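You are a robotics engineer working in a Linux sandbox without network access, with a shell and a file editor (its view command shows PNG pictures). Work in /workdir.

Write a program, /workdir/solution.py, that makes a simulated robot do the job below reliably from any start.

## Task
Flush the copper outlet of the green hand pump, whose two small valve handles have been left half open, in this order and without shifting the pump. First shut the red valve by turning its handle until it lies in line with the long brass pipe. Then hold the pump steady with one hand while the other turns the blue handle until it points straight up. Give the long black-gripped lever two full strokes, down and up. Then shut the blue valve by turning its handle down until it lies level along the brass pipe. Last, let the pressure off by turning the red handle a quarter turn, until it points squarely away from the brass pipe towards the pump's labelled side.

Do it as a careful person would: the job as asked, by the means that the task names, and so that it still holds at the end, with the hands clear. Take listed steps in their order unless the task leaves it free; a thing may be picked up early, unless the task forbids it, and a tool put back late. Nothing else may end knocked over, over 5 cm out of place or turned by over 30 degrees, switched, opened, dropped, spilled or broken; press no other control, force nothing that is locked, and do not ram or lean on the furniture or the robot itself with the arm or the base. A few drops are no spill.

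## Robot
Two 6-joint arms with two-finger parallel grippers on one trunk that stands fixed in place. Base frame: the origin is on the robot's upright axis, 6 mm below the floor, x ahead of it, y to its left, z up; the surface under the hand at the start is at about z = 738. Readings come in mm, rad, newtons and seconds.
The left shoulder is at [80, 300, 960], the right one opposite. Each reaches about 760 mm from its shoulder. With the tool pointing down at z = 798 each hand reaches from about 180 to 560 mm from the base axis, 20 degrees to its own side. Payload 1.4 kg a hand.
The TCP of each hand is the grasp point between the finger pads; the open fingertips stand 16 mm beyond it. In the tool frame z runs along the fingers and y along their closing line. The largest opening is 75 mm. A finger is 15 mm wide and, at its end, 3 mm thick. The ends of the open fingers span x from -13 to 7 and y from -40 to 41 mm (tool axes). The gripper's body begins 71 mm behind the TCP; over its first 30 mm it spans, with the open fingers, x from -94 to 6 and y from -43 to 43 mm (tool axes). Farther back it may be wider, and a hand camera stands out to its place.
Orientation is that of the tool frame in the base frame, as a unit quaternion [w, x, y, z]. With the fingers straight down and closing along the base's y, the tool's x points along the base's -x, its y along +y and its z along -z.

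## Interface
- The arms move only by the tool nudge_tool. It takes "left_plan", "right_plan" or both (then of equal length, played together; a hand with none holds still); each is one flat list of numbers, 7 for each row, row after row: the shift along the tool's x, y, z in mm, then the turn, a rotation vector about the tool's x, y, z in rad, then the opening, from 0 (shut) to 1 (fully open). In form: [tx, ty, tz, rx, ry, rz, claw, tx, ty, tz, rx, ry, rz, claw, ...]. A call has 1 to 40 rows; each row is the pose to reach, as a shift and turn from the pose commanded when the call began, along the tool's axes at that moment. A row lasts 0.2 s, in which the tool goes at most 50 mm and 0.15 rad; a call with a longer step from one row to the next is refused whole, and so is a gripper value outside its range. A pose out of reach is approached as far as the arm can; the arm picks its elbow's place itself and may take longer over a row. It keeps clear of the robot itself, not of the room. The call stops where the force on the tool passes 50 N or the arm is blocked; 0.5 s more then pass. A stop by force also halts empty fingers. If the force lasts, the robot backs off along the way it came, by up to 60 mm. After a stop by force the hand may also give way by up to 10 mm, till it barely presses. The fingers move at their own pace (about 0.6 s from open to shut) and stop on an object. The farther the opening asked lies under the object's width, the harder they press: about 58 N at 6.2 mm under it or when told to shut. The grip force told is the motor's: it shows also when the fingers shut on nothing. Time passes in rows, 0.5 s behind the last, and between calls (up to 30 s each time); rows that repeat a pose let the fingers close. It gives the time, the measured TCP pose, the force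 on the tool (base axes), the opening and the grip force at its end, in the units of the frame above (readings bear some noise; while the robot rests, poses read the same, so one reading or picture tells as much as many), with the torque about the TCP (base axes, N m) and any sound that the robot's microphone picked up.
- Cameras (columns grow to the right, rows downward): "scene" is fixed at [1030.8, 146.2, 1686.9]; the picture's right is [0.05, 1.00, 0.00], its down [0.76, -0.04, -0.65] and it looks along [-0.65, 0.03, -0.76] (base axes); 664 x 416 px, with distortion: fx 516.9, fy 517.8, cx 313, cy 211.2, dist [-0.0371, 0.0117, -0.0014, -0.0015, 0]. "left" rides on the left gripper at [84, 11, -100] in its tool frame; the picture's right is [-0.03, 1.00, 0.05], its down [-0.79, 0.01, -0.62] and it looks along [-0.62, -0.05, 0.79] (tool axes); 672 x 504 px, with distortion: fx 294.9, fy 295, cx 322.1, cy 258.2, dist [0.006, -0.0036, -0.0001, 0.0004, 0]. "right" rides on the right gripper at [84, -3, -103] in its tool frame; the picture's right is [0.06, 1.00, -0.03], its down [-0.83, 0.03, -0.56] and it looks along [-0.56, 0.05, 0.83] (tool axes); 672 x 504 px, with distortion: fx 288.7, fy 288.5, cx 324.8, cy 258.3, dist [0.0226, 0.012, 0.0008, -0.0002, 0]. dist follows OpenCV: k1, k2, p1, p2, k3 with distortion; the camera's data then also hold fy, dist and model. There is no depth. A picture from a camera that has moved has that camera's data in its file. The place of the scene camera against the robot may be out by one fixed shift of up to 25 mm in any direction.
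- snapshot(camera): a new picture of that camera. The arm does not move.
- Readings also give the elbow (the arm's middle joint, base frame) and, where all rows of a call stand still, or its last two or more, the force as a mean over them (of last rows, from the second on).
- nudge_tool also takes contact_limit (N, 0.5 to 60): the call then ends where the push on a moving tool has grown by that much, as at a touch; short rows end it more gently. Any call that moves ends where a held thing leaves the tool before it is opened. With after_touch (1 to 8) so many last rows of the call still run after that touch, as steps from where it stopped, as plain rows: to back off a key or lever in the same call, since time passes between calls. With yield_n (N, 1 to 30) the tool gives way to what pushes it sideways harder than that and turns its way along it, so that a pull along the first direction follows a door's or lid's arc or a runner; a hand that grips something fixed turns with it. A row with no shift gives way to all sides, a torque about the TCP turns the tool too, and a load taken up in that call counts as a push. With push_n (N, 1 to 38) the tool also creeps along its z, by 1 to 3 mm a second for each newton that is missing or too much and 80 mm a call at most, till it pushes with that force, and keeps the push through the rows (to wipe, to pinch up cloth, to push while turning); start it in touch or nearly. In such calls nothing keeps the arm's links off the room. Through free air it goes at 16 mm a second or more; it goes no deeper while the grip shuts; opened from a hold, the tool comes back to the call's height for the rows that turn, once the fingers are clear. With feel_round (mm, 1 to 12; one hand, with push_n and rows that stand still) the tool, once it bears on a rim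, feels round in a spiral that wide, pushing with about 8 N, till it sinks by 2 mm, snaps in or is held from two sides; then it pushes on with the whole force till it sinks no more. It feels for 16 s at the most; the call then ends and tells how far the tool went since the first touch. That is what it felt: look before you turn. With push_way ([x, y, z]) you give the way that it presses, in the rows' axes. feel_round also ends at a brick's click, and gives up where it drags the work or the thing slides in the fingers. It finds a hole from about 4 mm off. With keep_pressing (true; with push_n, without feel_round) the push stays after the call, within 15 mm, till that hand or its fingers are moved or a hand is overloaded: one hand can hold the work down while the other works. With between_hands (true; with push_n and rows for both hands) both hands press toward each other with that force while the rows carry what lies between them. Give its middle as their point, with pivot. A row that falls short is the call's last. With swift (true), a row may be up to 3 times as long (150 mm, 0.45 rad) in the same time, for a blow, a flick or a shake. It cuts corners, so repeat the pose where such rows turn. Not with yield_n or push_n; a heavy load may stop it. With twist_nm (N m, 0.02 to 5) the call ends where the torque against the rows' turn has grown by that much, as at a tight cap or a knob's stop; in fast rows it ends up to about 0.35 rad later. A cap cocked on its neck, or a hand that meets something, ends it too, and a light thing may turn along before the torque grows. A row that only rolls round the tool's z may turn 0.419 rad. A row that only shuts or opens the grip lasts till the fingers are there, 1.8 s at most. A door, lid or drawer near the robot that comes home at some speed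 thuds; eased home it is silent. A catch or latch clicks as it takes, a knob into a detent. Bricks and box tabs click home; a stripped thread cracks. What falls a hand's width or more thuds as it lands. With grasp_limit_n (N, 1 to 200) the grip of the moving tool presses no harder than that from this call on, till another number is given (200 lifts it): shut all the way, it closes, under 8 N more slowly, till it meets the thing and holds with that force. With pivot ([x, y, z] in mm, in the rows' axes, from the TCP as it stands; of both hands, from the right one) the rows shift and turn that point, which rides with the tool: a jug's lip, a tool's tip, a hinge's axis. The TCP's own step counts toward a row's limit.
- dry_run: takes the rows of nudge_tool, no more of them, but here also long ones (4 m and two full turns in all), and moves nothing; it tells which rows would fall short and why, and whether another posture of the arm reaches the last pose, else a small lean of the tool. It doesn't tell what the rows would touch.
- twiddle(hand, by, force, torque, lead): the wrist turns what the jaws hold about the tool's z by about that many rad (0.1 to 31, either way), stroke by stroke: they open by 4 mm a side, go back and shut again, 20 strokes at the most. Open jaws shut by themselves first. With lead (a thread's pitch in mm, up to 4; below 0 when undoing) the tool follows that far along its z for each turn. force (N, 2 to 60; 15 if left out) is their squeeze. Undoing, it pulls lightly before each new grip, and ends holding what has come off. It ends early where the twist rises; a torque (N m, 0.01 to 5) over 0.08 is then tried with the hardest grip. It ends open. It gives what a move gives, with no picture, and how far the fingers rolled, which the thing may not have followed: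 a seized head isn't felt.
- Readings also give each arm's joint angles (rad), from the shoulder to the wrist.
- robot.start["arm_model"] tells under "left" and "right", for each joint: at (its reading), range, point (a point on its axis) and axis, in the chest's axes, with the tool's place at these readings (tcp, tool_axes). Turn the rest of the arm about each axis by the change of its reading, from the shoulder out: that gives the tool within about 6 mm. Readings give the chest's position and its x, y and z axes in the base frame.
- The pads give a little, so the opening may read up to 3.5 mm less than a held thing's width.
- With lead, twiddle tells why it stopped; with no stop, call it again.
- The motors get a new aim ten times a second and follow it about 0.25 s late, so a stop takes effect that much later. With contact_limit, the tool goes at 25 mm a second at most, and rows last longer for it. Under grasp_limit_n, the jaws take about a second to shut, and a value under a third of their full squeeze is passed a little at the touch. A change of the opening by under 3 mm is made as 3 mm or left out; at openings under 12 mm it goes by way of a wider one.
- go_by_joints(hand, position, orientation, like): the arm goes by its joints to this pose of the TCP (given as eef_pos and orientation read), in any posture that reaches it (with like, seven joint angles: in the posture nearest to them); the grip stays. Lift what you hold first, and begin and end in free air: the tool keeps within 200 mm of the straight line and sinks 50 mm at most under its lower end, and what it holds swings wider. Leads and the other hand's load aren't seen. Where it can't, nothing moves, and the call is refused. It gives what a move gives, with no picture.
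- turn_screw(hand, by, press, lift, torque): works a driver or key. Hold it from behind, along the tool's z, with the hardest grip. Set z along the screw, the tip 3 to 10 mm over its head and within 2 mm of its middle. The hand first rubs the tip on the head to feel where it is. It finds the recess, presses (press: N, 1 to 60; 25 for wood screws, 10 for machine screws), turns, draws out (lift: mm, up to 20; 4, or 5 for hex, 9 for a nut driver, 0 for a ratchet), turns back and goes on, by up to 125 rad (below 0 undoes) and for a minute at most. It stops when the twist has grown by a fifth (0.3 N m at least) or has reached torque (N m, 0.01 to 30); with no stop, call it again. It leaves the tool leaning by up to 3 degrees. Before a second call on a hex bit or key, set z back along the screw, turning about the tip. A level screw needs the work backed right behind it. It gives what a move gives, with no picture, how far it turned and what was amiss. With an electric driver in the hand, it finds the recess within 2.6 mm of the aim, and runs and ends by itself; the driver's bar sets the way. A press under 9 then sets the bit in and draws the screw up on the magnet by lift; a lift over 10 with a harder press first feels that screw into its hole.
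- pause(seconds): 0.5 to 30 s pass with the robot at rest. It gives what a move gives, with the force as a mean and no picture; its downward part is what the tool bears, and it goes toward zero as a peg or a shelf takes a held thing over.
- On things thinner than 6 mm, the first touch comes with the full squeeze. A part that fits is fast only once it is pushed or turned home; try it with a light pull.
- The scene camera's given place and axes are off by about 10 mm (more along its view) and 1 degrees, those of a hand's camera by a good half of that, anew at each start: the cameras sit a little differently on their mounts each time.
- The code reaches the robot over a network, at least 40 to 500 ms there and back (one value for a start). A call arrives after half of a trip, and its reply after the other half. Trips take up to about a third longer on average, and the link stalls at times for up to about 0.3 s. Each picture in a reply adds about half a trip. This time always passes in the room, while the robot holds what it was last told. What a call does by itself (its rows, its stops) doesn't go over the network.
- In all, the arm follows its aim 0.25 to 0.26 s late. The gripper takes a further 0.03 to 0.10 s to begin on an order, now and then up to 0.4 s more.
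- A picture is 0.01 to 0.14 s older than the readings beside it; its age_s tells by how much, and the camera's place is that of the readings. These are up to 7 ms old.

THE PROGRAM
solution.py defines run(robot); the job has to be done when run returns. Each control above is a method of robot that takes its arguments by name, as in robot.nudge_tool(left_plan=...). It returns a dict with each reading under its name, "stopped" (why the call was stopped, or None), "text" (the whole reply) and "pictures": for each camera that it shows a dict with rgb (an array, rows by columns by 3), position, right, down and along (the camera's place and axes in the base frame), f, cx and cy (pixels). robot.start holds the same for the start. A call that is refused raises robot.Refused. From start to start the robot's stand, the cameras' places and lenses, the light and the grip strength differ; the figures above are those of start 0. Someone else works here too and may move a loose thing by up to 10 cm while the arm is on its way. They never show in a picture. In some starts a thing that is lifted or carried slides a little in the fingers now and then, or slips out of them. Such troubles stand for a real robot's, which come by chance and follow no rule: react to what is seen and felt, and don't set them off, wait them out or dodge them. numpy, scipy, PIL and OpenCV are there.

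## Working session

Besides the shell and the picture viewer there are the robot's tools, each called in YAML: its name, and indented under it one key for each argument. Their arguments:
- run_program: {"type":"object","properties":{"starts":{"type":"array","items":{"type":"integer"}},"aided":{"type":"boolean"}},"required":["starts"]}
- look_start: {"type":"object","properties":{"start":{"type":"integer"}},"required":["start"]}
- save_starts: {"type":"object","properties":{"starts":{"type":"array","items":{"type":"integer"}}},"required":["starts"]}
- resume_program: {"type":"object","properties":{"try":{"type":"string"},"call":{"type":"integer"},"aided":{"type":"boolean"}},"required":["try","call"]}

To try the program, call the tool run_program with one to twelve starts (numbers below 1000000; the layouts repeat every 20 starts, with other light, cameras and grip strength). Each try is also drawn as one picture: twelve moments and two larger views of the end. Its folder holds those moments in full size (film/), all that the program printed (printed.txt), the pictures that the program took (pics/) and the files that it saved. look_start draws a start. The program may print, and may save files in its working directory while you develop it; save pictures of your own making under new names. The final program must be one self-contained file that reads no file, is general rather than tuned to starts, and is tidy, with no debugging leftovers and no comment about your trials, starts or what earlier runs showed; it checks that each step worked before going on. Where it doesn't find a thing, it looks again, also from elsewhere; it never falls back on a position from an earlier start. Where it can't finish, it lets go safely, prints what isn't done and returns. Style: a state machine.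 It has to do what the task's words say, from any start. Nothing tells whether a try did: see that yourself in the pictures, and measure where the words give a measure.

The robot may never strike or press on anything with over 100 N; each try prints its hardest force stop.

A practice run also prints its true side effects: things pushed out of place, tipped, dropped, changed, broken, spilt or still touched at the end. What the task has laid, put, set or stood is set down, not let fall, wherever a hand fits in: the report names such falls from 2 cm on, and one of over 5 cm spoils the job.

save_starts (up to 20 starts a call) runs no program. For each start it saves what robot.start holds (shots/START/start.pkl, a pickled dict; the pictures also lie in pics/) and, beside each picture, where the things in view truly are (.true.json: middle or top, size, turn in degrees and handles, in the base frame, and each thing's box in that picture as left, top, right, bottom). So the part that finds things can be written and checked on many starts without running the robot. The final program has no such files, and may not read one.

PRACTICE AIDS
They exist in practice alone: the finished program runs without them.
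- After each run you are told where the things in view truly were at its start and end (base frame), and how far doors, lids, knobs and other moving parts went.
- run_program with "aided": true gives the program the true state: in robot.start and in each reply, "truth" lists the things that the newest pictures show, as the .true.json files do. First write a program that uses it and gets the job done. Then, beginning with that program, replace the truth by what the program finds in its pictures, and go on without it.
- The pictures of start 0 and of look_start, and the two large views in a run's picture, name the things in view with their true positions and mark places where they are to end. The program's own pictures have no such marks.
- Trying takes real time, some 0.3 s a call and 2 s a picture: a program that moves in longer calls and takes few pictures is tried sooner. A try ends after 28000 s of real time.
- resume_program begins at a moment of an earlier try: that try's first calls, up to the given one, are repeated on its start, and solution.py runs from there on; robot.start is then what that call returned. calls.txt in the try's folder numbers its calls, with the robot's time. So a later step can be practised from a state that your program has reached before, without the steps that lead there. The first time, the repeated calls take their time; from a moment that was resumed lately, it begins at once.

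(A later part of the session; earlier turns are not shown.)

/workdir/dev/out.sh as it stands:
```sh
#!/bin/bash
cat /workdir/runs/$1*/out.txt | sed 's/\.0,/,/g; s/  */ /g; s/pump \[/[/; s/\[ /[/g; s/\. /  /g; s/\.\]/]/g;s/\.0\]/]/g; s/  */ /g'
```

```bash
cd /workdir && dev/out.sh 008 | sed 's/ \[634, 200, 858\] -85.0//; s/TRUE//'
```

```text
look#3 left 0.56 384 [-52.2 -167.2 35.4] s 0.992
look#4 right 0.57 247 [10.5 -9.7 -16.5] s 0.966
look#6 left 0.50 511 [-3.6 -6.8 -0.3] s 0.969
 measure red 43.0  r 45 b 45 l 36
look#8 right 0.53 388 [9.3 -6.6 3.1] s 0.968
 measure lever 35.6  r 45 b 45 l 36
 measure blue 44.0  r 45 b 45 l 36
look#10 left 0.49 431 [1 -3.2 -3.4] s 0.963
look#12 left 0.48 380 [-0.3 -0.3 -0.7] s 0.963
 place#14 [-1.8 -0.3 0.5] [3.6 -0.4 2.2]
 place#19 [-0.5 0.7 3.2] [3.8 0 0.8]
 fingers 0 14.6 [-0.2 -1.6 -0.2] 57.7  r 45 b 45 l 36
take red 0
 > 36.6 41.8 u 0.00 [-0.5 -1.3 3.1] 14.6 [3 2 1] tq 0.74 r 44 b 45 l 36
 > 34.8 39.2 u -0.26 [-1.7 -0.6 3.2] 14.6 [-1 0 -1] tq 0.76 r 42 b 45 l 36
 > 32.2 35.5 u -0.48 [-2 -0.8 2.8] 14.6 [1 -1 1] tq 0.70 r 38 b 45 l 36
 > 28.5 31.6 u -0.65 [-2 -0.6 2.6] 14.6 [-2 -1 0] tq 0.73 r 34 b 45 l 36
 > 24.6 27.1 u -0.80 [-2.2 -0.4 2.2] 14.6 [-2 -1 0] tq 0.74 r 30 b 45 l 36
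 > 20.1 22.2 u -0.93 [-2.3 -0.4 1.6] 15.0 [-1 -1 -0] tq 0.84 r 26 b 45 l 36
 > 15.2 16.9 u -1.03 [-2.3 -0.3 1.7] 15.0 [-3 -2 1] tq 0.77 r 20 b 45 l 36
 > 9.9 11.7 u -1.12 [-2.4 -0.1 1.2] 15.0 [-5 -2 -0] tq 0.87 r 16 b 45 l 36
 > 4.7 6.7 u -1.21 [-2.4 -0.1 0.7] 15.0 [-2 -4 -0] tq 0.81 r 11 b 45 l 36
 > -0.3 2.2 u -1.30 [-2.2 0.2 0.7] 15.0 [-4 -2 -0] tq 0.83 r 7 b 45 l 36
 > -2.0 1.4 u -1.43 [-2.7 0.2 0.5] 15.3 [-6 -1 0] tq 1.20 r 7 b 45 l 36
 > -2.8 0.5 u -1.60 [-2.7 0.5 0.1] 15.3 [0 -3 0] tq 1.38 r 6 b 45 l 36
 > -3.7 -0.8 u -1.77 [-3 0.3 0.4] 15.6 [-2 -3 0] tq 1.49 r 6 b 45 l 36
 > -5.0 -2.5 u -1.91 [-3.3 -0.1 0.3] 16.3 [1 -3 0] tq 1.65 r 6 b 45 l 36
 > -6.7 -4.5 u -2.04 [-3.4 -0.3 0.6] 16.7 [-2 -2 0] tq 1.78 r 5 b 45 l 36
 > -8.7 -5.8 u -2.15 [-3.6 -0.9 0.1] 17.0 [5 -3 2] tq 1.68 r 5 b 45 l 36
 > -10.0 -6.1 u -2.29 [-3.7 -1 0.2] 17.0 [3 -4 2] tq 1.48 r 5 b 45 l 36
 > -10.3 -6.2 u -2.48 [-3.8 -1 0.1] 17.0 [5 -4 2] tq 1.51 r 5 b 45 l 36
 > -10.4 -6.3 u -2.69 [-4.1 -1.1 0.2] 17.0 [4 -5 2] tq 1.60 r 5 b 45 l 36
 fingers 28 27.9 [-0.6 -5.2 -0.2] 0.1  r 4 b 45 l 36
look#44 left 0.49 524 [1 1.8 -0.5] s 0.961
 measure red 4.0  r 4 b 45 l 36
look#46 left 0.61 318 [-0.7 -0.3 -2.2] s 0.957
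look#48 left 0.55 261 [-1 0.2 -0.8] s 0.956
 place#49 [0.3 0.8 1.1] [-4.5 -0.3 -0.7]
 place#51 [-1.6 0.9 0.5] [-3.9 -0.1 1.4]
 fingers 0 47.3 [-3.9 -0.9 1 ] 17.9  r 4 b 45 l 36
look#55 right 0.56 211 [5.8 0 1.9] s 0.956
look#57 right 0.60 225 [-0.7 1.9 0.5] s 0.956
 place#58 [-0.2 1 -0.2] [-5 -2.7 1.2]
 place#60 [-0.5 -0.2 -0.2] [-4 -3 -0.3]
 fingers 0 13.9 [0.3 -0.4 0.2] 58.0  r 4 b 45 l 36
take blue 0
 > 51.2 45.9 u 0.00 [1.1 -0 -1.5] 13.9 [-7 -4 -1] tq -0.75 r 4 b 46 l 36
 > 52.9 48.4 u 0.26 [1 -0.5 -1.3] 13.9 [-7 -4 -1] tq -0.81 r 4 b 48 l 36
 > 55.4 52.3 u 0.49 [0.6 -1.3 -0.9] 13.9 [-6 -5 -1] tq -0.92 r 4 b 52 l 36
 > 59.3 56.1 u 0.65 [0.7 -1.8 -0.6] 13.9 [-6 -2 -2] tq -0.89 r 4 b 56 l 36
 > 63.1 61.2 u 0.80 [0.9 -1.5 -1.3] 13.9 [-6 -3 -1] tq -0.96 r 4 b 61 l 36
 > 68.2 67.3 u 0.90 [1 -1.6 -0.8] 13.6 [-7 -6 -3] tq -1.08 r 4 b 67 l 36
 > 74.3 73.3 u 0.94 [1.1 -1.1 -1.5] 13.3 [-3 -3 -2] tq -0.93 r 4 b 73 l 36
 > 80.3 79.8 u 0.99 [1.1 -0.9 -1.4] 13.3 [-5 -3 -1] tq -0.88 r 4 b 79 l 36
 > 86.8 86.4 u 1.02 [1.1 -0.7 -1.3] 13.3 [-6 -4 -1] tq -0.97 r 4 b 86 l 36
 > 90.6 90.1 u 1.04 [1.3 -0.4 -1.3] 13.3 [-6 -5 -1] tq -0.92 r 4 b 89 l 36
 > 94.3 91.4 u 1.06 [1.2 -0.1 -1 ] 13.3 [-5 -2 0] tq -1.45 r 4 b 90 l 36
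 > 95.6 92.1 u 1.21 [1.7 0.6 -1.4] 13.6 [-9 -7 -2] tq -1.96 r 4 b 90 l 36
 > 96.3 92.8 u 1.38 [1.5 0.3 -1.3] 13.9 [-1 -2 -2] tq -1.82 r 4 b 90 l 36
 > 97.0 93.9 u 1.56 [1.6 0.2 -1.4] 14.3 [-2 -2 -3] tq -2.05 r 4 b 90 l 36
 > 98.1 95.4 u 1.72 [1.6 1 -1.9] 15.0 [-6 -4 -1] tq -2.03 r 4 b 90 l 36
 > 99.6 96.7 u 1.85 [1.6 1 -2 ] 15.6 [-5 -4 -2] tq -2.13 r 4 b 90 l 36
 > 100.9 98.8 u 1.99 [1.1 -0.5 -1.4] 16.7 [-1 -0 -1] tq -2.39 r 4 b 90 l 36
 > 103.0 100.7 u 2.10 [1.1 0.3 -2.2] 17.7 [-0 1 1] tq -2.35 r 4 b 90 l 36
 > 104.9 103.4 u 2.21 [1 0.6 -2.5] 19.0 [-2 -3 -1] tq -2.30 r 4 b 90 l 36
 > 107.6 106.4 u 2.29 [0.8 -0.1 -2.4] 20.4 [-6 -5 -1] tq -2.39 r 4 b 90 l 36
 > 110.6 111.1 u 2.35 [-0.3 -1 -2 ] 22.4 [-5 -4 -1] tq -1.92 r 4 b 90 l 36
 fingers 28 27.9 [-0.1 -1.9 -0.2] 0.0  r 4 b 90 l 36
look#87 right 0.52 343 [-1.5 -0.3 -0.5] s 0.956
 measure blue 89.0  r 4 b 90 l 36
 fingers 75.0 75.1 [0.1 -0.1 0.2] 0.0  r 4 b 90 l 36
look#91 right 0.53 366 [0.1 0.4 0.1] s 0.956
 measure lever 36.0  r 4 b 90 l 36
look#94 left 0.49 204 [1.4 1.5 -4.4] s 0.955
look#96 left 0.47 153 [-0.3 0.4 -0.9] s 0.955
 place#97 [2.3 -0.9 -0.5] [-6.8 0.6 -0.6]
 place#98 [-0.2 -1.8 0.2] [-5.6 0.5 1.2]
 fingers 45 44.9 [-0.2 -0.5 -0.1] 0.1  r 4 b 90 l 36
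take lever 0
 > 32.1 35.1 u 0.00 [-0.4 -0.3 1.5] 45.2 [-5 2 -1] tq 0.05 r 4 b 90 l 36
 > 30.6 32.0 u -0.38 [0.5 -0.1 0.1] 45.2 [0 1 1] tq -0.01 r 4 b 90 l 33
 > 27.5 27.4 u -0.57 [1.2 0.3 -1.3] 41.1 [-4 1 2] tq 0.04 r 4 b 90 l 28
 > 22.9 22.3 u -0.56 [1.9 0.7 -2.2] 41.1 [-6 0 1] tq 0.10 r 4 b 90 l 23
 > 17.8 18.2 u -0.48 [2 0.7 -1.7] 37.4 [-1 1 2] tq 0.05 r 4 b 90 l 18
 > 13.7 14.0 u -0.53 [1.9 0.8 -1.5] 37.4 [-2 0 3] tq 0.04 r 4 b 90 l 14
 > 9.5 9.7 u -0.58 [1.9 0.7 -1 ] 33.7 [-0 0 3] tq 0.05 r 4 b 90 l 9
 > 5.2 5.5 u -0.60 [0.3 0.7 -1 ] 33.7 [-4 1 4] tq 0.04 r 4 b 90 l 5
 > 1.0 1.3 u -0.63 [0.8 0.9 -1 ] 33.7 [-6 0 2] tq 0.08 r 4 b 90 l 1
 > -1.4 0.0 u -0.68 [0.3 0.1 -0.1] 33.7 [-10 2 3] tq 0.03 r 4 b 90 l 0
 > -2.7 -0.5 u -0.86 [-0.7 -0.7 0.8] 33.7 [-4 0 5] tq 0.01 r 4 b 90 l 0
 > -3.2 -0.9 u -1.14 [-1.7 -1.4 1.4] 33.7 [-4 2 6] tq 0.11 r 4 b 90 l 0
 > -3.6 -1.3 u -1.45 [-1.7 -2 2.1] 34.0 [-6 0 8] tq 0.08 r 4 b 90 l 0
 > -4.0 -1.7 u -1.74 [-2.5 -2.2 2 ] 34.0 [-1 -0 8] tq 0.06 r 4 b 90 l 0
 > -4.4 -2.3 u -2.04 [-3.2 -2.3 1.9] 34.0 [1 -2 9] tq 0.09 r 4 b 90 l 0
 > -5.0 -2.9 u -2.31 [-4.3 -3.5 2.9] 34.0 [-2 0 11] tq 0.08 r 4 b 90 l 0
 > -5.6 -3.4 u -2.58 [-5.1 -4.3 3.6] 34.3 [2 -1 11] tq 0.08 r 4 b 90 l 0
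 > -6.1 -3.9 u -2.87 [-5.6 -4.8 4 ] 34.3 [2 -1 13] tq 0.14 r 4 b 90 l 0
 > -6.6 -4.4 u -3.16 [-6.4 -5.7 4.6] 34.3 [2 -1 14] tq 0.07 r 4 b 90 l 0
look#119 right 0.53 314 [-0.2 0.4 0.1] s 0.955
 measure lever None  r 4 b 90 l 0
look#121 right 0.52 484 [1.3 -2 2 ] s 0.956
 measure lever None  r 4 b 90 l 0
look#123 right 0.53 361 [-0.9 0.5 -0.8] s 0.956
 measure lever None  r 4 b 90 l 0
Could not give the lever two strokes: the lever handle is not to be seen.
 fingers 50 49.6 [0.4 -0.9 0.2] 0.8  r 4 b 90 l 5
look#129 left 0.56 369 [0.8 -1.7 2 ] s 0.956
look#130 right 0.56 239 [-0.3 1 0.5] s 0.957
look#132 left 0.49 482 [1.1 -0.8 0.2] s 0.957
 measure red 5.0  r 4 b 90 l 36
look#134 right 0.52 343 [-0.2 -1.6 -0.6] s 0.957
 measure lever 36.0  r 4 b 90 l 36
 measure blue 89.0  r 4 b 90 l 36
look#135 right 0.53 364 [0 -0.2 0 ] s 0.957
 measure lever 36.0  r 4 b 90 l 36
look#137 left 0.44 200 [1.2 1.4 -4 ] s 0.957
look#139 left 0.46 168 [-0.5 0.3 -0.6] s 0.957
 place#144 [-0.4 1.7 1 ] [1.3 -0.5 2.1]
 place#146 [-0.4 -1.1 0.1] [-6.6 1.6 0.1]
 fingers 45 44.9 [0.7 0 0.4] 0.0  r 4 b 90 l 36
take lever 0
 > 31.7 34.8 u 0.00 [0.3 -0.4 1.1] 44.9 [-3 1 0] tq 0.03 r 4 b 90 l 35
 > 30.3 31.2 u -0.39 [1.1 -0.2 -0.2] 45.2 [-4 2 1] tq 0.07 r 4 b 90 l 32
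 > 26.7 26.8 u -0.52 [1.9 0.2 -1.3] 41.1 [-2 1 1] tq 0.06 r 4 b 90 l 27
 > 22.3 21.8 u -0.53 [2.4 0.6 -2 ] 41.1 [-4 1 1] tq 0.08 r 4 b 90 l 22
 > 17.3 18.0 u -0.47 [2.7 0.7 -1.7] 37.4 [-4 -0 2] tq 0.10 r 4 b 90 l 18
 > 13.5 14.0 u -0.56 [3.1 1.3 -2.4] 37.4 [-4 1 2] tq 0.04 r 4 b 90 l 14
 > 9.5 9.4 u -0.62 [2.9 1.4 -2 ] 33.7 [-4 2 2] tq 0.04 r 4 b 90 l 9
 > 4.9 5.5 u -0.61 [2 1.3 -1.5] 33.7 [-8 1 1] tq 0.12 r 4 b 90 l 5
 > 1.0 0.9 u -0.68 [1.6 1.5 -1.6] 33.7 [-6 1 2] tq 0.09 r 4 b 90 l 0
 > -1.8 -0.0 u -0.67 [0.5 -0.4 0.7] 33.7 [-7 2 3] tq 0.10 r 4 b 90 l 0
 > -2.7 -0.5 u -0.90 [-0.1 -1.4 1.8] 33.7 [-5 2 4] tq -0.02 r 4 b 90 l 0
 > -3.2 -0.9 u -1.19 [-1.3 -1.8 2 ] 33.7 [-3 -0 5] tq 0.06 r 4 b 90 l 0
 > -3.6 -1.2 u -1.49 [-1.8 -2.3 2.4] 33.7 [-3 -0 7] tq 0.08 r 4 b 90 l 0
 > -3.9 -1.9 u -1.80 [-2.6 -3 3 ] 34.0 [-0 -0 8] tq 0.06 r 4 b 90 l 0
 > -4.6 -2.4 u -2.07 [-3 -2.9 2.7] 34.0 [-5 0 9] tq 0.12 r 4 b 90 l 0
 > -5.1 -2.9 u -2.35 [-3.6 -3.6 3.3] 34.0 [-0 -1 11] tq 0.01 r 4 b 90 l 0
 > -5.6 -3.4 u -2.64 [-4.3 -4.5 4.1] 34.3 [2 -2 12] tq 0.06 r 4 b 90 l 0
 > -6.1 -3.8 u -2.92 [-5.1 -5.2 4.6] 34.3 [1 -1 13] tq 0.07 r 4 b 90 l 0
 > -6.5 -4.5 u -3.22 [-6 -6.3 5.5] 34.3 [4 -2 14] tq 0.04 r 4 b 90 l 0
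look#167 right 0.52 308 [-0.2 0 0.1] s 0.957
 measure lever 0.0  r 4 b 90 l 0
 > 0.0 3.1 u 0.00 [-3.5 -7 8.9] 33.7 [8 -0 1] tq -0.02 r 4 b 90 l 5
 > 7.6 9.0 u -0.39 [-4 -6.3 9.7] 33.7 [11 -1 1] tq -0.09 r 4 b 90 l 11
 > 13.5 11.8 u -0.57 [-5.3 -3.8 6.3] 37.1 [11 -3 1] tq -0.07 r 4 b 90 l 13
 > 16.3 15.1 u -0.35 [-6.3 -2.4 4.9] 37.1 [14 -2 0] tq -0.08 r 4 b 90 l 16
 > 19.6 18.8 u -0.21 [-6.3 -2.2 5.6] 36.7 [5 0 0] tq -0.09 r 4 b 90 l 20
 > 23.3 24.1 u -0.10 [-6.6 -1 4.8] 40.8 [7 -0 1] tq -0.05 r 4 b 90 l 25
 > 28.6 26.8 u -0.20 [-6.3 0 3 ] 40.8 [7 -1 -0] tq -0.06 r 4 b 90 l 27
 > 31.3 30.7 u 0.04 [-6.2 0.3 3.3] 44.9 [5 -0 -0] tq 0.01 r 4 b 90 l 32
 > 35.2 35.7 u 0.11 [-6.4 0.7 4 ] 44.9 [2 -1 -1] tq 0.00 r 4 b 90 l 36
 > 38.4 36.7 u 0.04 [-4.4 0.6 2.4] 44.9 [-0 -0 -1] tq -0.12 r 4 b 90 l 36
 > 39.4 39.3 u 0.26 [-3.5 0.5 2.6] 44.9 [2 -0 -1] tq -0.08 r 4 b 90 l 36
 > 42.0 39.6 u 0.28 [-3.5 0.8 1.2] 45.2 [6 -3 -0] tq 0.02 r 4 b 90 l 36
 > 42.3 39.9 u 0.59 [-3.7 0.9 1.2] 45.2 [8 -3 -2] tq 0.04 r 4 b 90 l 36
 > 42.6 40.2 u 0.90 [-3.8 0.9 1.3] 45.6 [3 -4 -4] tq 0.10 r 4 b 90 l 36
look#182 right 0.53 371 [0.3 -0.3 -0.1] s 0.957
 measure lever 36.0  r 4 b 90 l 36
 > 35.7 35.6 u 0.00 [-3.9 0.8 1 ] 44.9 [-3 2 -2] tq 0.08 r 4 b 90 l 36
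 > 31.1 34.3 u 0.02 [-2.7 -0.3 3.4] 44.9 [-0 0 -1] tq 0.04 r 4 b 90 l 35
 > 29.8 32.0 u -0.41 [-2.1 -0.1 2 ] 41.1 [-1 2 1] tq 0.10 r 4 b 90 l 32
 > 27.5 26.1 u -0.70 [-1.9 0.9 -1.4] 41.1 [-0 1 0] tq 0.07 r 4 b 90 l 26
 > 21.6 21.1 u -0.51 [-1.4 1.2 -2.2] 41.1 [-4 2 2] tq 0.06 r 4 b 90 l 21
 > 16.6 16.9 u -0.44 [-0.7 0.9 -1.7] 37.4 [-4 1 1] tq 0.06 r 4 b 90 l 17
 > 12.4 13.1 u -0.49 [-1.1 0.5 -0.8] 37.4 [-7 1 2] tq 0.07 r 4 b 90 l 13
 > 8.6 9.4 u -0.57 [-0.7 0.3 -0.5] 33.7 [-2 1 2] tq 0.05 r 4 b 90 l 9
 > 4.9 5.3 u -0.67 [-0.8 0.5 -0.7] 33.7 [-6 1 2] tq 0.08 r 4 b 90 l 5
 > 0.8 0.7 u -0.73 [-1.3 0.5 -0.9] 33.7 [-1 1 3] tq 0.05 r 4 b 90 l 0
 > -2.0 -0.2 u -0.71 [-3.2 -1.2 0.7] 33.7 [-9 2 2] tq 0.08 r 4 b 90 l 0
 > -2.9 -0.5 u -0.95 [-2.4 -1.4 1.2] 33.7 [-5 1 4] tq 0.07 r 4 b 90 l 0
 > -3.2 -0.9 u -1.26 [-2.6 -1.8 1.6] 33.7 [2 -1 6] tq 0.06 r 4 b 90 l 0
 > -3.6 -1.4 u -1.56 [-4.1 -2.5 2 ] 33.7 [-6 0 8] tq 0.03 r 4 b 90 l 0
 > -4.1 -2.2 u -1.84 [-5.3 -3.6 3 ] 34.0 [2 0 9] tq 0.10 r 4 b 90 l 0
 > -4.9 -2.8 u -2.09 [-5.3 -3.8 3.1] 34.0 [-5 -0 10] tq 0.09 r 4 b 90 l 0
 > -5.5 -3.2 u -2.37 [-6.3 -4.2 3.1] 34.0 [-1 -0 11] tq 0.09 r 4 b 90 l 0
 > -5.9 -3.8 u -2.67 [-7 -5.4 4.3] 34.0 [1 -1 13] tq 0.05 r 4 b 90 l 0
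 > -6.5 -4.2 u -2.94 [-7.5 -5.7 4.3] 34.3 [-3 -2 13] tq 0.04 r 4 b 90 l 0
look#202 right 0.52 308 [-0.3 0.2 0 ] s 0.957
 measure lever 0.0  r 4 b 90 l 0
 > 0.3 3.4 u 0.00 [-4.5 -6.8 8.6] 33.7 [4 -1 -1] tq -0.05 r 4 b 90 l 5
 > 7.9 9.5 u -0.40 [-5.7 -5.8 9 ] 33.7 [14 -1 0] tq -0.11 r 4 b 90 l 11
 > 14.0 11.7 u -0.60 [-6.2 -2.8 4.7] 37.1 [11 -0 0] tq -0.07 r 4 b 90 l 13
 > 16.2 14.8 u -0.31 [-6.6 -2.2 4.5] 36.7 [4 -0 -1] tq -0.06 r 4 b 90 l 16
 > 19.3 18.9 u -0.13 [-7.7 -1.7 4.9] 36.7 [2 -1 0] tq -0.08 r 4 b 90 l 20
 > 23.4 24.3 u -0.07 [-7.6 -1.1 5.5] 40.8 [10 -0 -0] tq -0.03 r 4 b 90 l 25
 > 28.8 27.7 u -0.19 [-6.8 0.2 3 ] 40.8 [12 0 -1] tq -0.03 r 4 b 90 l 28
 > 32.2 31.8 u -0.05 [-8.1 1.1 2.7] 44.9 [7 -0 -0] tq -0.03 r 4 b 90 l 32
 > 36.3 35.6 u 0.01 [-5.8 1 2.5] 44.9 [5 0 -0] tq -0.03 r 4 b 90 l 36
 > 38.3 37.7 u 0.10 [-3.4 0.5 2 ] 44.9 [5 -1 0] tq -0.08 r 4 b 90 l 36
 > 40.4 39.4 u 0.18 [-3 0.6 1.7] 44.9 [5 -1 -2] tq 0.01 r 4 b 90 l 36
 > 42.1 39.7 u 0.30 [-3.2 0.9 0.6] 45.2 [5 -2 -0] tq 0.01 r 4 b 90 l 36
 > 42.4 40.0 u 0.62 [-3.9 1.4 -0.4] 45.2 [6 -2 -2] tq 0.07 r 4 b 90 l 36
look#216 right 0.53 372 [0.1 -0.1 -0 ] s 0.957
 measure lever 36.0  r 4 b 90 l 36
 fingers 50 50.0 [-0.4 1.2 0.5] 0.1  r 4 b 90 l 36
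look#222 left 0.62 302 [0.2 -1.2 -0 ] s 0.957
look#224 left 0.57 264 [-1.3 -0.3 -0.9] s 0.956
 place#225 [-1.6 0.1 0.9] [-3.7 -0.5 0.1]
 place#230 [-1.4 1 1.3] [-4.1 0.8 -0.6]
 fingers 0 47.3 [-1.2 -3.1 -0.2] 17.9  r 4 b 90 l 36
look#233 right 0.62 316 [2.6 -2.2 0.4] s 0.957
look#235 right 0.62 291 [-0.9 1.3 -0.2] s 0.957
 place#239 [-1.7 0.9 0.5] [0.1 -0.7 0.4]
 place#241 [0.7 -0.8 0 ] [-4.6 -4.3 0.5]
 fingers 0 13.3 [1.4 1.1 -0.1] 58.1  r 4 b 90 l 36
take blue 0
 > 82.5 87.1 u 0.00 [0.7 0.4 -0 ] 13.3 [10 10 -1] tq 0.97 r 4 b 88 l 36
 > 80.1 84.5 u -0.23 [1.2 0.6 0.2] 13.3 [4 4 3] tq 1.05 r 4 b 86 l 36
 > 77.5 81.1 u -0.45 [0.7 1 -0.1] 13.3 [3 4 -1] tq 0.81 r 4 b 83 l 36
 > 74.1 76.8 u -0.63 [0.8 1.3 -0.1] 13.3 [3 3 -1] tq 0.85 r 4 b 78 l 36
 > 69.8 72.1 u -0.77 [0.6 1.4 0.3] 13.3 [4 4 0] tq 0.85 r 4 b 74 l 36
 > 65.1 67.1 u -0.88 [0.8 1.4 0.7] 13.6 [0 2 -1] tq 0.85 r 4 b 69 l 36
 > 60.1 61.3 u -0.98 [0.7 1.9 0.5] 13.6 [4 5 -0] tq 1.02 r 4 b 63 l 36
 > 54.3 55.1 u -1.04 [1 1.8 0.7] 13.9 [2 3 2] tq 1.15 r 4 b 57 l 36
 > 48.1 48.8 u -1.08 [1 1.8 0.7] 13.9 [2 2 1] tq 0.93 r 4 b 50 l 36
 > 41.8 42.5 u -1.12 [1.4 1.8 0.9] 13.9 [-2 -0 0] tq 0.83 r 4 b 44 l 36
 > 35.5 35.8 u -1.15 [1.1 1.9 0.4] 14.3 [1 -1 -2] tq 0.83 r 4 b 38 l 36
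 > 28.8 29.2 u -1.17 [2.3 1.5 0 ] 14.3 [0 -1 1] tq 0.85 r 4 b 31 l 36
 > 22.2 22.8 u -1.18 [3.4 1.5 -0.8] 14.3 [2 -0 0] tq 0.84 r 4 b 25 l 36
 > 15.8 16.5 u -1.22 [3.4 1.5 -0.7] 14.6 [-0 -3 0] tq 0.98 r 4 b 19 l 36
 > 9.5 10.5 u -1.25 [3.4 1.4 -1.2] 14.6 [0 -2 1] tq 0.86 r 4 b 13 l 36
 > 3.5 3.9 u -1.30 [3.5 1.4 -1.3] 14.6 [-0 -2 2] tq 0.95 r 4 b 7 l 36
 > -0.3 0.5 u -1.32 [3.5 1.1 -1.2] 14.6 [-2 -6 3] tq 0.99 r 4 b 4 l 36
 > -3.7 -3.0 u -1.36 [3.5 -0.2 -1.1] 15.0 [-0 -4 1] tq 1.02 r 4 b 0 l 36
 > -7.2 -3.4 u -1.40 [3.6 -0.5 -0.9] 15.0 [-0 -3 2] tq 1.05 r 4 b -0 l 36
 > -7.6 -3.7 u -1.58 [3.7 -0.4 -1 ] 15.0 [-2 -6 1] tq 1.31 r 4 b -0 l 36
 > -7.9 -3.7 u -1.78 [3.7 -0.1 -1.1] 15.0 [-2 -5 1] tq 1.23 r 4 b -0 l 36
 fingers 28 28.6 [-0.4 0.8 0.2] 0.0  r 4 b -0 l 36
look#268 right 0.52 347 [-0.5 -1.2 -0.3] s 0.957
 measure blue 0.0  r 4 b -0 l 36
 fingers 75.0 75.1 [0.1 0.6 0.1] 0.0  r 4 b -0 l 36
look#274 left 0.43 368 [0.5 -0.5 -2.5] s 0.955
look#276 left 0.45 320 [-0.8 -0.7 0.3] s 0.956
 place#277 [-0.5 -1 -1.2] [-2.3 -0.9 1.3]
 place#282 [-0.3 0.8 3.8] [3.1 0.1 -1.3]
 fingers 0 14.6 [0.3 0 -1 ] 57.8  r 9 b -0 l 36
take red 0
 > 14.0 9.0 u 0.00 [-0 -1.1 3.9] 14.6 [5 -3 0] tq -0.54 r 9 b -0 l 36
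 > 16.0 11.3 u 0.25 [1.5 -1.2 3.9] 14.3 [5 -2 0] tq -0.71 r 11 b -0 l 36
 > 18.3 14.2 u 0.48 [1.7 -1.7 3.9] 14.6 [10 -2 0] tq -0.86 r 13 b -0 l 36
 > 21.2 17.8 u 0.69 [1.9 -2 4.5] 14.6 [1 1 -1] tq -0.78 r 16 b -0 l 36
 > 24.8 21.8 u 0.86 [2 -2.6 5 ] 14.6 [-0 2 -0] tq -0.74 r 19 b -0 l 36
 > 28.8 26.8 u 1.01 [2.4 -3.2 5 ] 15.0 [5 1 -0] tq -0.77 r 24 b -0 l 36
 > 33.8 32.0 u 1.11 [2.3 -3.4 5.8] 15.0 [-1 2 0] tq -0.85 r 29 b -0 l 36
 > 39.0 38.0 u 1.20 [2.5 -3.8 6.2] 15.0 [3 2 -0] tq -0.81 r 35 b -0 l 36
 > 45.0 44.4 u 1.25 [2.2 -3.9 6.3] 14.6 [6 2 -0] tq -0.78 r 42 b -0 l 36
 > 51.4 51.9 u 1.28 [2.1 -4.1 6.7] 14.6 [-0 2 -0] tq -0.69 r 50 b -0 l 36
 > 58.9 60.0 u 1.25 [2 -4.4 7.5] 14.3 [4 1 -1] tq -0.65 r 58 b -0 l 36
 > 67.0 68.5 u 1.20 [1.7 -4.9 8.1] 14.3 [1 3 -0] tq -0.77 r 67 b -0 l 36
 > 75.5 76.8 u 1.13 [1.4 -4.7 8.8] 13.6 [2 2 -0] tq -0.71 r 75 b -0 l 36
 > 83.8 85.2 u 1.06 [1.1 -4.4 9.1] 13.3 [10 -1 0] tq -0.77 r 84 b -0 l 36
 > 89.4 90.1 u 0.99 [0.7 -4.4 9.3] 13.3 [4 -1 1] tq -0.79 r 88 b -0 l 36
 > 94.3 92.4 u 0.95 [0.4 -3.2 9.1] 13.3 [7 -0 -0] tq -1.18 r 90 b -0 l 36
 > 96.6 93.3 u 1.05 [0.5 -3.4 9.2] 13.6 [-3 0 -1] tq -1.54 r 90 b -0 l 36
 > 97.5 94.1 u 1.21 [0.6 -3.5 9 ] 13.9 [2 0 -0] tq -1.74 r 90 b -0 l 36
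 > 98.3 95.0 u 1.39 [0.9 -3.6 8.9] 14.3 [2 -0 0] tq -1.78 r 90 b -0 l 36
 > 99.2 96.7 u 1.55 [0.8 -3.5 9 ] 15.0 [-1 -0 -0] tq -1.92 r 90 b -0 l 36
 > 100.9 99.1 u 1.67 [0.8 -3.6 8.9] 16.0 [1 -0 -0] tq -1.92 r 90 b -0 l 36
 > 103.3 101.7 u 1.76 [0.9 -3.4 8.7] 17.3 [4 -0 0] tq -1.94 r 90 b -0 l 36
 > 105.9 104.4 u 1.84 [1.4 -3.1 8.9] 18.4 [0 1 -0] tq -1.95 r 90 b -0 l 36
 > 108.6 107.5 u 1.92 [1.8 -3.1 8.8] 19.7 [-2 2 -2] tq -1.91 r 90 b -0 l 36
 > 111.7 110.9 u 1.98 [2.6 -2.7 8.9] 20.7 [-4 2 -2] tq -2.06 r 90 b -0 l 36 [633, 200, 858] -85.0
 fingers 28 27.9 [1.1 0.5 0.1] 0.0  r 90 b -0 l 36 [633, 200, 858] -85.0
look#313 left 0.49 508 [0.6 -0.8 0.6] s 0.955
 measure red 89.0  r 90 b -0 l 36 [633, 200, 858] -85.0
Done: the outlet is flushed, the blue valve is shut and the red valve is open.
```

```bash
cd /workdir && wc -l src/*.py dev/*.py && cat dev/build.sh dev/out.sh
```

```text
  126 src/a_head.py
   58 src/b_model.py
  291 src/c_vision.py
   54 src/d_arm.py
   75 src/e_belief.py
  109 src/f_rig.py
   96 src/g_grips.py
  233 src/h_job.py
   37 dev/clear.py
    6 dev/crop.py
   16 dev/err.py
    2 dev/ex1.py
   19 dev/exp1.py
   49 dev/exp2.py
   71 dev/exp3.py
   10 dev/fing.py
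   24 dev/fing2.py
   36 dev/fing3.py
   13 dev/gr.py
    9 dev/gr2.py
   20 dev/gr3.py
   20 dev/hand1.py
   54 dev/harness.py
   39 dev/kin.py
   23 dev/lev.py
   19 dev/lib.py
   10 dev/mont.py
   28 dev/pick.py
   10 dev/rl.py
   45 dev/sfm.py
   23 dev/shape.py
   11 dev/t1.py
    8 dev/t2.py
   18 dev/t3.py
   21 dev/t5.py
   11 dev/t6.py
   22 dev/tank.py
   22 dev/tr.py
   15 dev/tr2.py
 1753 total
#!/bin/bash
# build.sh [extra files...]: src + extras -> solution.py
cd /workdir; cat src/*.py "$@" > solution.py; python -c "import ast;ast.parse(open('solution.py').read())" && wc -l solution.py
#!/bin/bash
cat /workdir/runs/$1*/out.txt | sed 's/\.0,/,/g; s/  */ /g; s/pump \[/[/; s/\[ /[/g; s/\. /  /g; s/\.\]/]/g;s/\.0\]/]/g; s/  */ /g'
```

```bash
cd /workdir && cat src/a_head.py src/b_model.py
```

```text
from enum import Enum

import cv2
import numpy as np
from scipy.spatial import ConvexHull
from scipy.spatial.transform import Rotation

X, Y, Z = np.eye(3)
HANDS = ("left", "right")


class Trouble(Exception):
    """A step could not be done; the text says why."""


# ---------------------------------------------------------------- geometry

def unit(v):
    return v / np.linalg.norm(v, axis=-1, keepdims=True)


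def rot(vector):
    return Rotation.from_rotvec(vector).as_matrix()


def rotvec(matrix):
    return Rotation.from_matrix(matrix).as_rotvec()


class Pose:
    """A rigid frame: axes R (as columns) and origin p."""

    def __init__(self, R=None, p=(0, 0, 0)):
        self.R = np.eye(3) if R is None else R
        self.p = np.array(p, float)

    def __matmul__(self, other):
        return Pose(self.R @ other.R, self(other.p))

    def __call__(self, points):
        return np.asarray(points, float) @ self.R.T + self.p

    def inv(self):
        return Pose(self.R.T, -self.p @ self.R)

    def shifted(self, shift):
        return Pose(self.R, self.p + shift)

    def turned(self, vector, about):
        R = rot(vector)
        return Pose(R @ self.R, about + R @ (self.p - about))

    def way_to(self, other):
        """The shift and the turn (six numbers) that lead to `other`."""
        return np.concatenate([other.p - self.p, rotvec(other.R @ self.R.T)])

    def moved(self, way):
        return Pose(rot(way[3:]) @ self.R, self.p + way[:3])


def tool_axes(yaw, pitch, roll=0.0):
    """Axes of a tool that points `yaw` degrees to the left and `pitch` degrees below level."""
    yaw, pitch, roll = np.radians([yaw, pitch, roll])
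    return rot(Z * yaw) @ rot(Y * (np.pi / 2 + pitch)) @ rot(Z * roll)


class Solid:
    """A convex body of one material; `joint` names the hinge that it turns with."""

    def __init__(self, corners, material, joint=None):
        self.corners, self.material, self.joint = np.array(corners, float), material, joint
        hull = ConvexHull(self.corners)
        self.planes = np.unique(hull.equations.round(6), axis=0)
        edges = []
        for face, neighbours in enumerate(hull.neighbors):
            for k, other in enumerate(neighbours):
                normals = hull.equations[[face, other], :3]
                if face < other and normals[0] @ normals[1] < 0.9999:
                    a, b = self.corners[np.delete(hull.simplices[face], k)]
                    count = int(np.ceil(np.linalg.norm(b - a) / (1.5 if joint else 3.0)))
                    edges += [[a + (b - a) * (i + 0.5) / count, (b - a) / count, *normals]
                              for i in range(count)]
        self.edges = np.array(edges)    # per piece of edge: middle, length vector, both face normals
        self.middle = self.corners.mean(0)
        self.radius = np.linalg.norm(self.corners - self.middle, axis=1).max()

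    def outline(self, eye):
        """The pieces of edge that form the body's outline as seen from `eye`."""
        facing = np.einsum("nk,nfk->nf", eye - self.edges[:, 0], self.edges[:, 2:])
        return self.edges[facing[:, 0] * facing[:, 1] < 0]

    def hit(self, eye, rays):
        """How far each unit ray from `eye` goes until it meets the body (inf for a miss)."""
        depth = np.full(len(rays), np.inf)
        to_middle = self.middle - eye
        near = to_middle @ to_middle - (rays @ to_middle) ** 2 < self.radius ** 2
        slope = rays[near] @ self.planes[:, :3].T + 1e-12
        reach = -(self.planes[:, :3] @ eye + self.planes[:, 3]) / slope
        enter = np.where(slope < 0, reach, 0).max(1, initial=0)
        leave = np.where(slope > 0, reach, np.inf).min(1, initial=np.inf)
        depth[near] = np.where(enter < leave, enter, np.inf)
        return depth

    def distance(self, points):
        """A lower bound of each point's distance from the body."""
        return (points @ self.planes[:, :3].T + self.planes[:, 3]).max(1)


def box(xs, ys, zs):
    return [(x, y, z) for x in xs for y in ys for z in zs]


def rod(a, b, radius, sides=20):
    a, b = np.array(a, float), np.array(b, float)
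    u = unit(np.cross(b - a, Z if abs(unit(b - a)[2]) < 0.5 else X))
    v = np.cross(unit(b - a), u)
    turns = np.arange(sides) * 2 * np.pi / sides
    ring = radius * (np.outer(np.cos(turns), u) + np.outer(np.sin(turns), v))
    return np.vstack([a + ring, b + ring])


def tub(half_x, half_y, radius, bottom, top):
    return np.vstack([rod((x, y, bottom), (x, y, top), radius)
                      for x in (radius - half_x, half_x - radius)
                      for y in (radius - half_y, half_y - radius)])


# ---------------------------------------------------------------- the pump's shape
# Model frame: origin under the tank's middle, -x out of the labelled side, y along the brass
# pipe towards the gauge, z up. Lengths are proportions; the real size is measured.

class Hinge:
    """A turning part. Its angle is in degrees; at 0 it points along -y."""

    def __init__(self, pivot, axis, travel):
        self.pivot, self.axis, self.travel = np.array(pivot, float), axis, travel

    def at(self, angle):
        return Pose().turned(self.axis * np.radians(angle), self.pivot)


HINGES = {"red": Hinge((-48, 40, 171), -Z, 90.0),
          "blue": Hinge((-71, -110, 173), -X, 90.0),
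          "lever": Hinge((40, 160, 205), -X, 36.0)}

GAUGE = Solid(rod((-61, 128, 205), (-36, 128, 205), 25, 48), "steel")
PUMP = [
    Solid(np.vstack([tub(75, 171.5, 25, 4, 5), tub(79, 176, 29, 118, 119)]), "green"),
    Solid(tub(82, 179.5, 32, 118.5, 122.5), "green"),
    Solid(box((-83.3, -82), (-85.4, 85.4), (33.6, 78)), "white"),
    Solid(box((-83.3, -82), (-85, 85), (78, 95)), "black"),
    Solid(rod((-48, -150, 146), (-48, 128, 146), 7.5), "brass"),
    *[Solid(box((-48 - h, -48 + h), (y - h, y + h), (146 - h, 146 + h)), "brass")
      for y, h in ((128, 11), (40, 11), (-30, 11), (-70, 10), (-110, 11))],
    Solid(rod((-48, -70, 146), (0, -70, 146), 8.5), "brass"),
    Solid(rod((-48, 105, 146), (40, 105, 146), 7.5), "brass"),
    Solid(rod((-48, -30, 157), (-48, -30, 167), 12), "brass"),
    Solid(rod((-48, -30, 167), (-48, -30, 182.5), 15.3), "brass"),
    Solid(rod((-48, 40, 115), (-48, 40, 135), 3.2), "copper"),
    Solid(rod((-48, -110, 157), (-48, -110, 187), 11), "steel"),
    Solid(rod((-48, -110, 187), (-48, -110, 196), 11.8), "brass"),
    Solid(rod((-48, -110, 196), (-48, -110, 250), 6.8), "copper"),
    Solid(box((-58, -38), (-164, -150), (123, 157)), "steel"),
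    Solid(rod((-48, 128, 157), (-48, 128, 181), 7.5), "brass"),
    GAUGE,
    *[Solid(rod((x, y, 122.5), (x, y, 126.3), 4.1, 10), "steel")
      for x, y in ((-65.5, 158), (-70, 80), (-66, -153), (66, -153), (70, 80))],
    Solid(rod((40, 105, 123), (40, 105, 176), 14), "brass"),
    Solid(box((30, 50), (150, 170), (123, 215)), "steel"),
    Solid(box((-54, -42), (-5, 25), (168, 173.5)), "red", "red"),
    Solid(box((-54, -42), (25, 46), (169.5, 171.5)), "steel", "red"),
    Solid(box((-73.7, -68.5), (-169, -125.5), (167, 179)), "blue", "blue"),
    Solid(box((-71.2, -69.5), (-125.5, -104), (167, 179)), "steel", "blue"),
    Solid(box((37.5, 42.5), (-40, 160), (195.5, 214.5)), "steel", "lever"),
    Solid(rod((40, -40, 205), (40, -150, 205), 11.8), "black", "lever"),
    Solid(rod((40, -37, 205), (40, -42, 205), 14.5), "black", "lever"),
]



def part_poses(angles):
    """The pose of each of the pump's solids with the hinges at these angles."""
    poses = {name: hinge.at(angles[name]) for name, hinge in HINGES.items()}
    return [poses.get(solid.joint, Pose()) for solid in PUMP]
```

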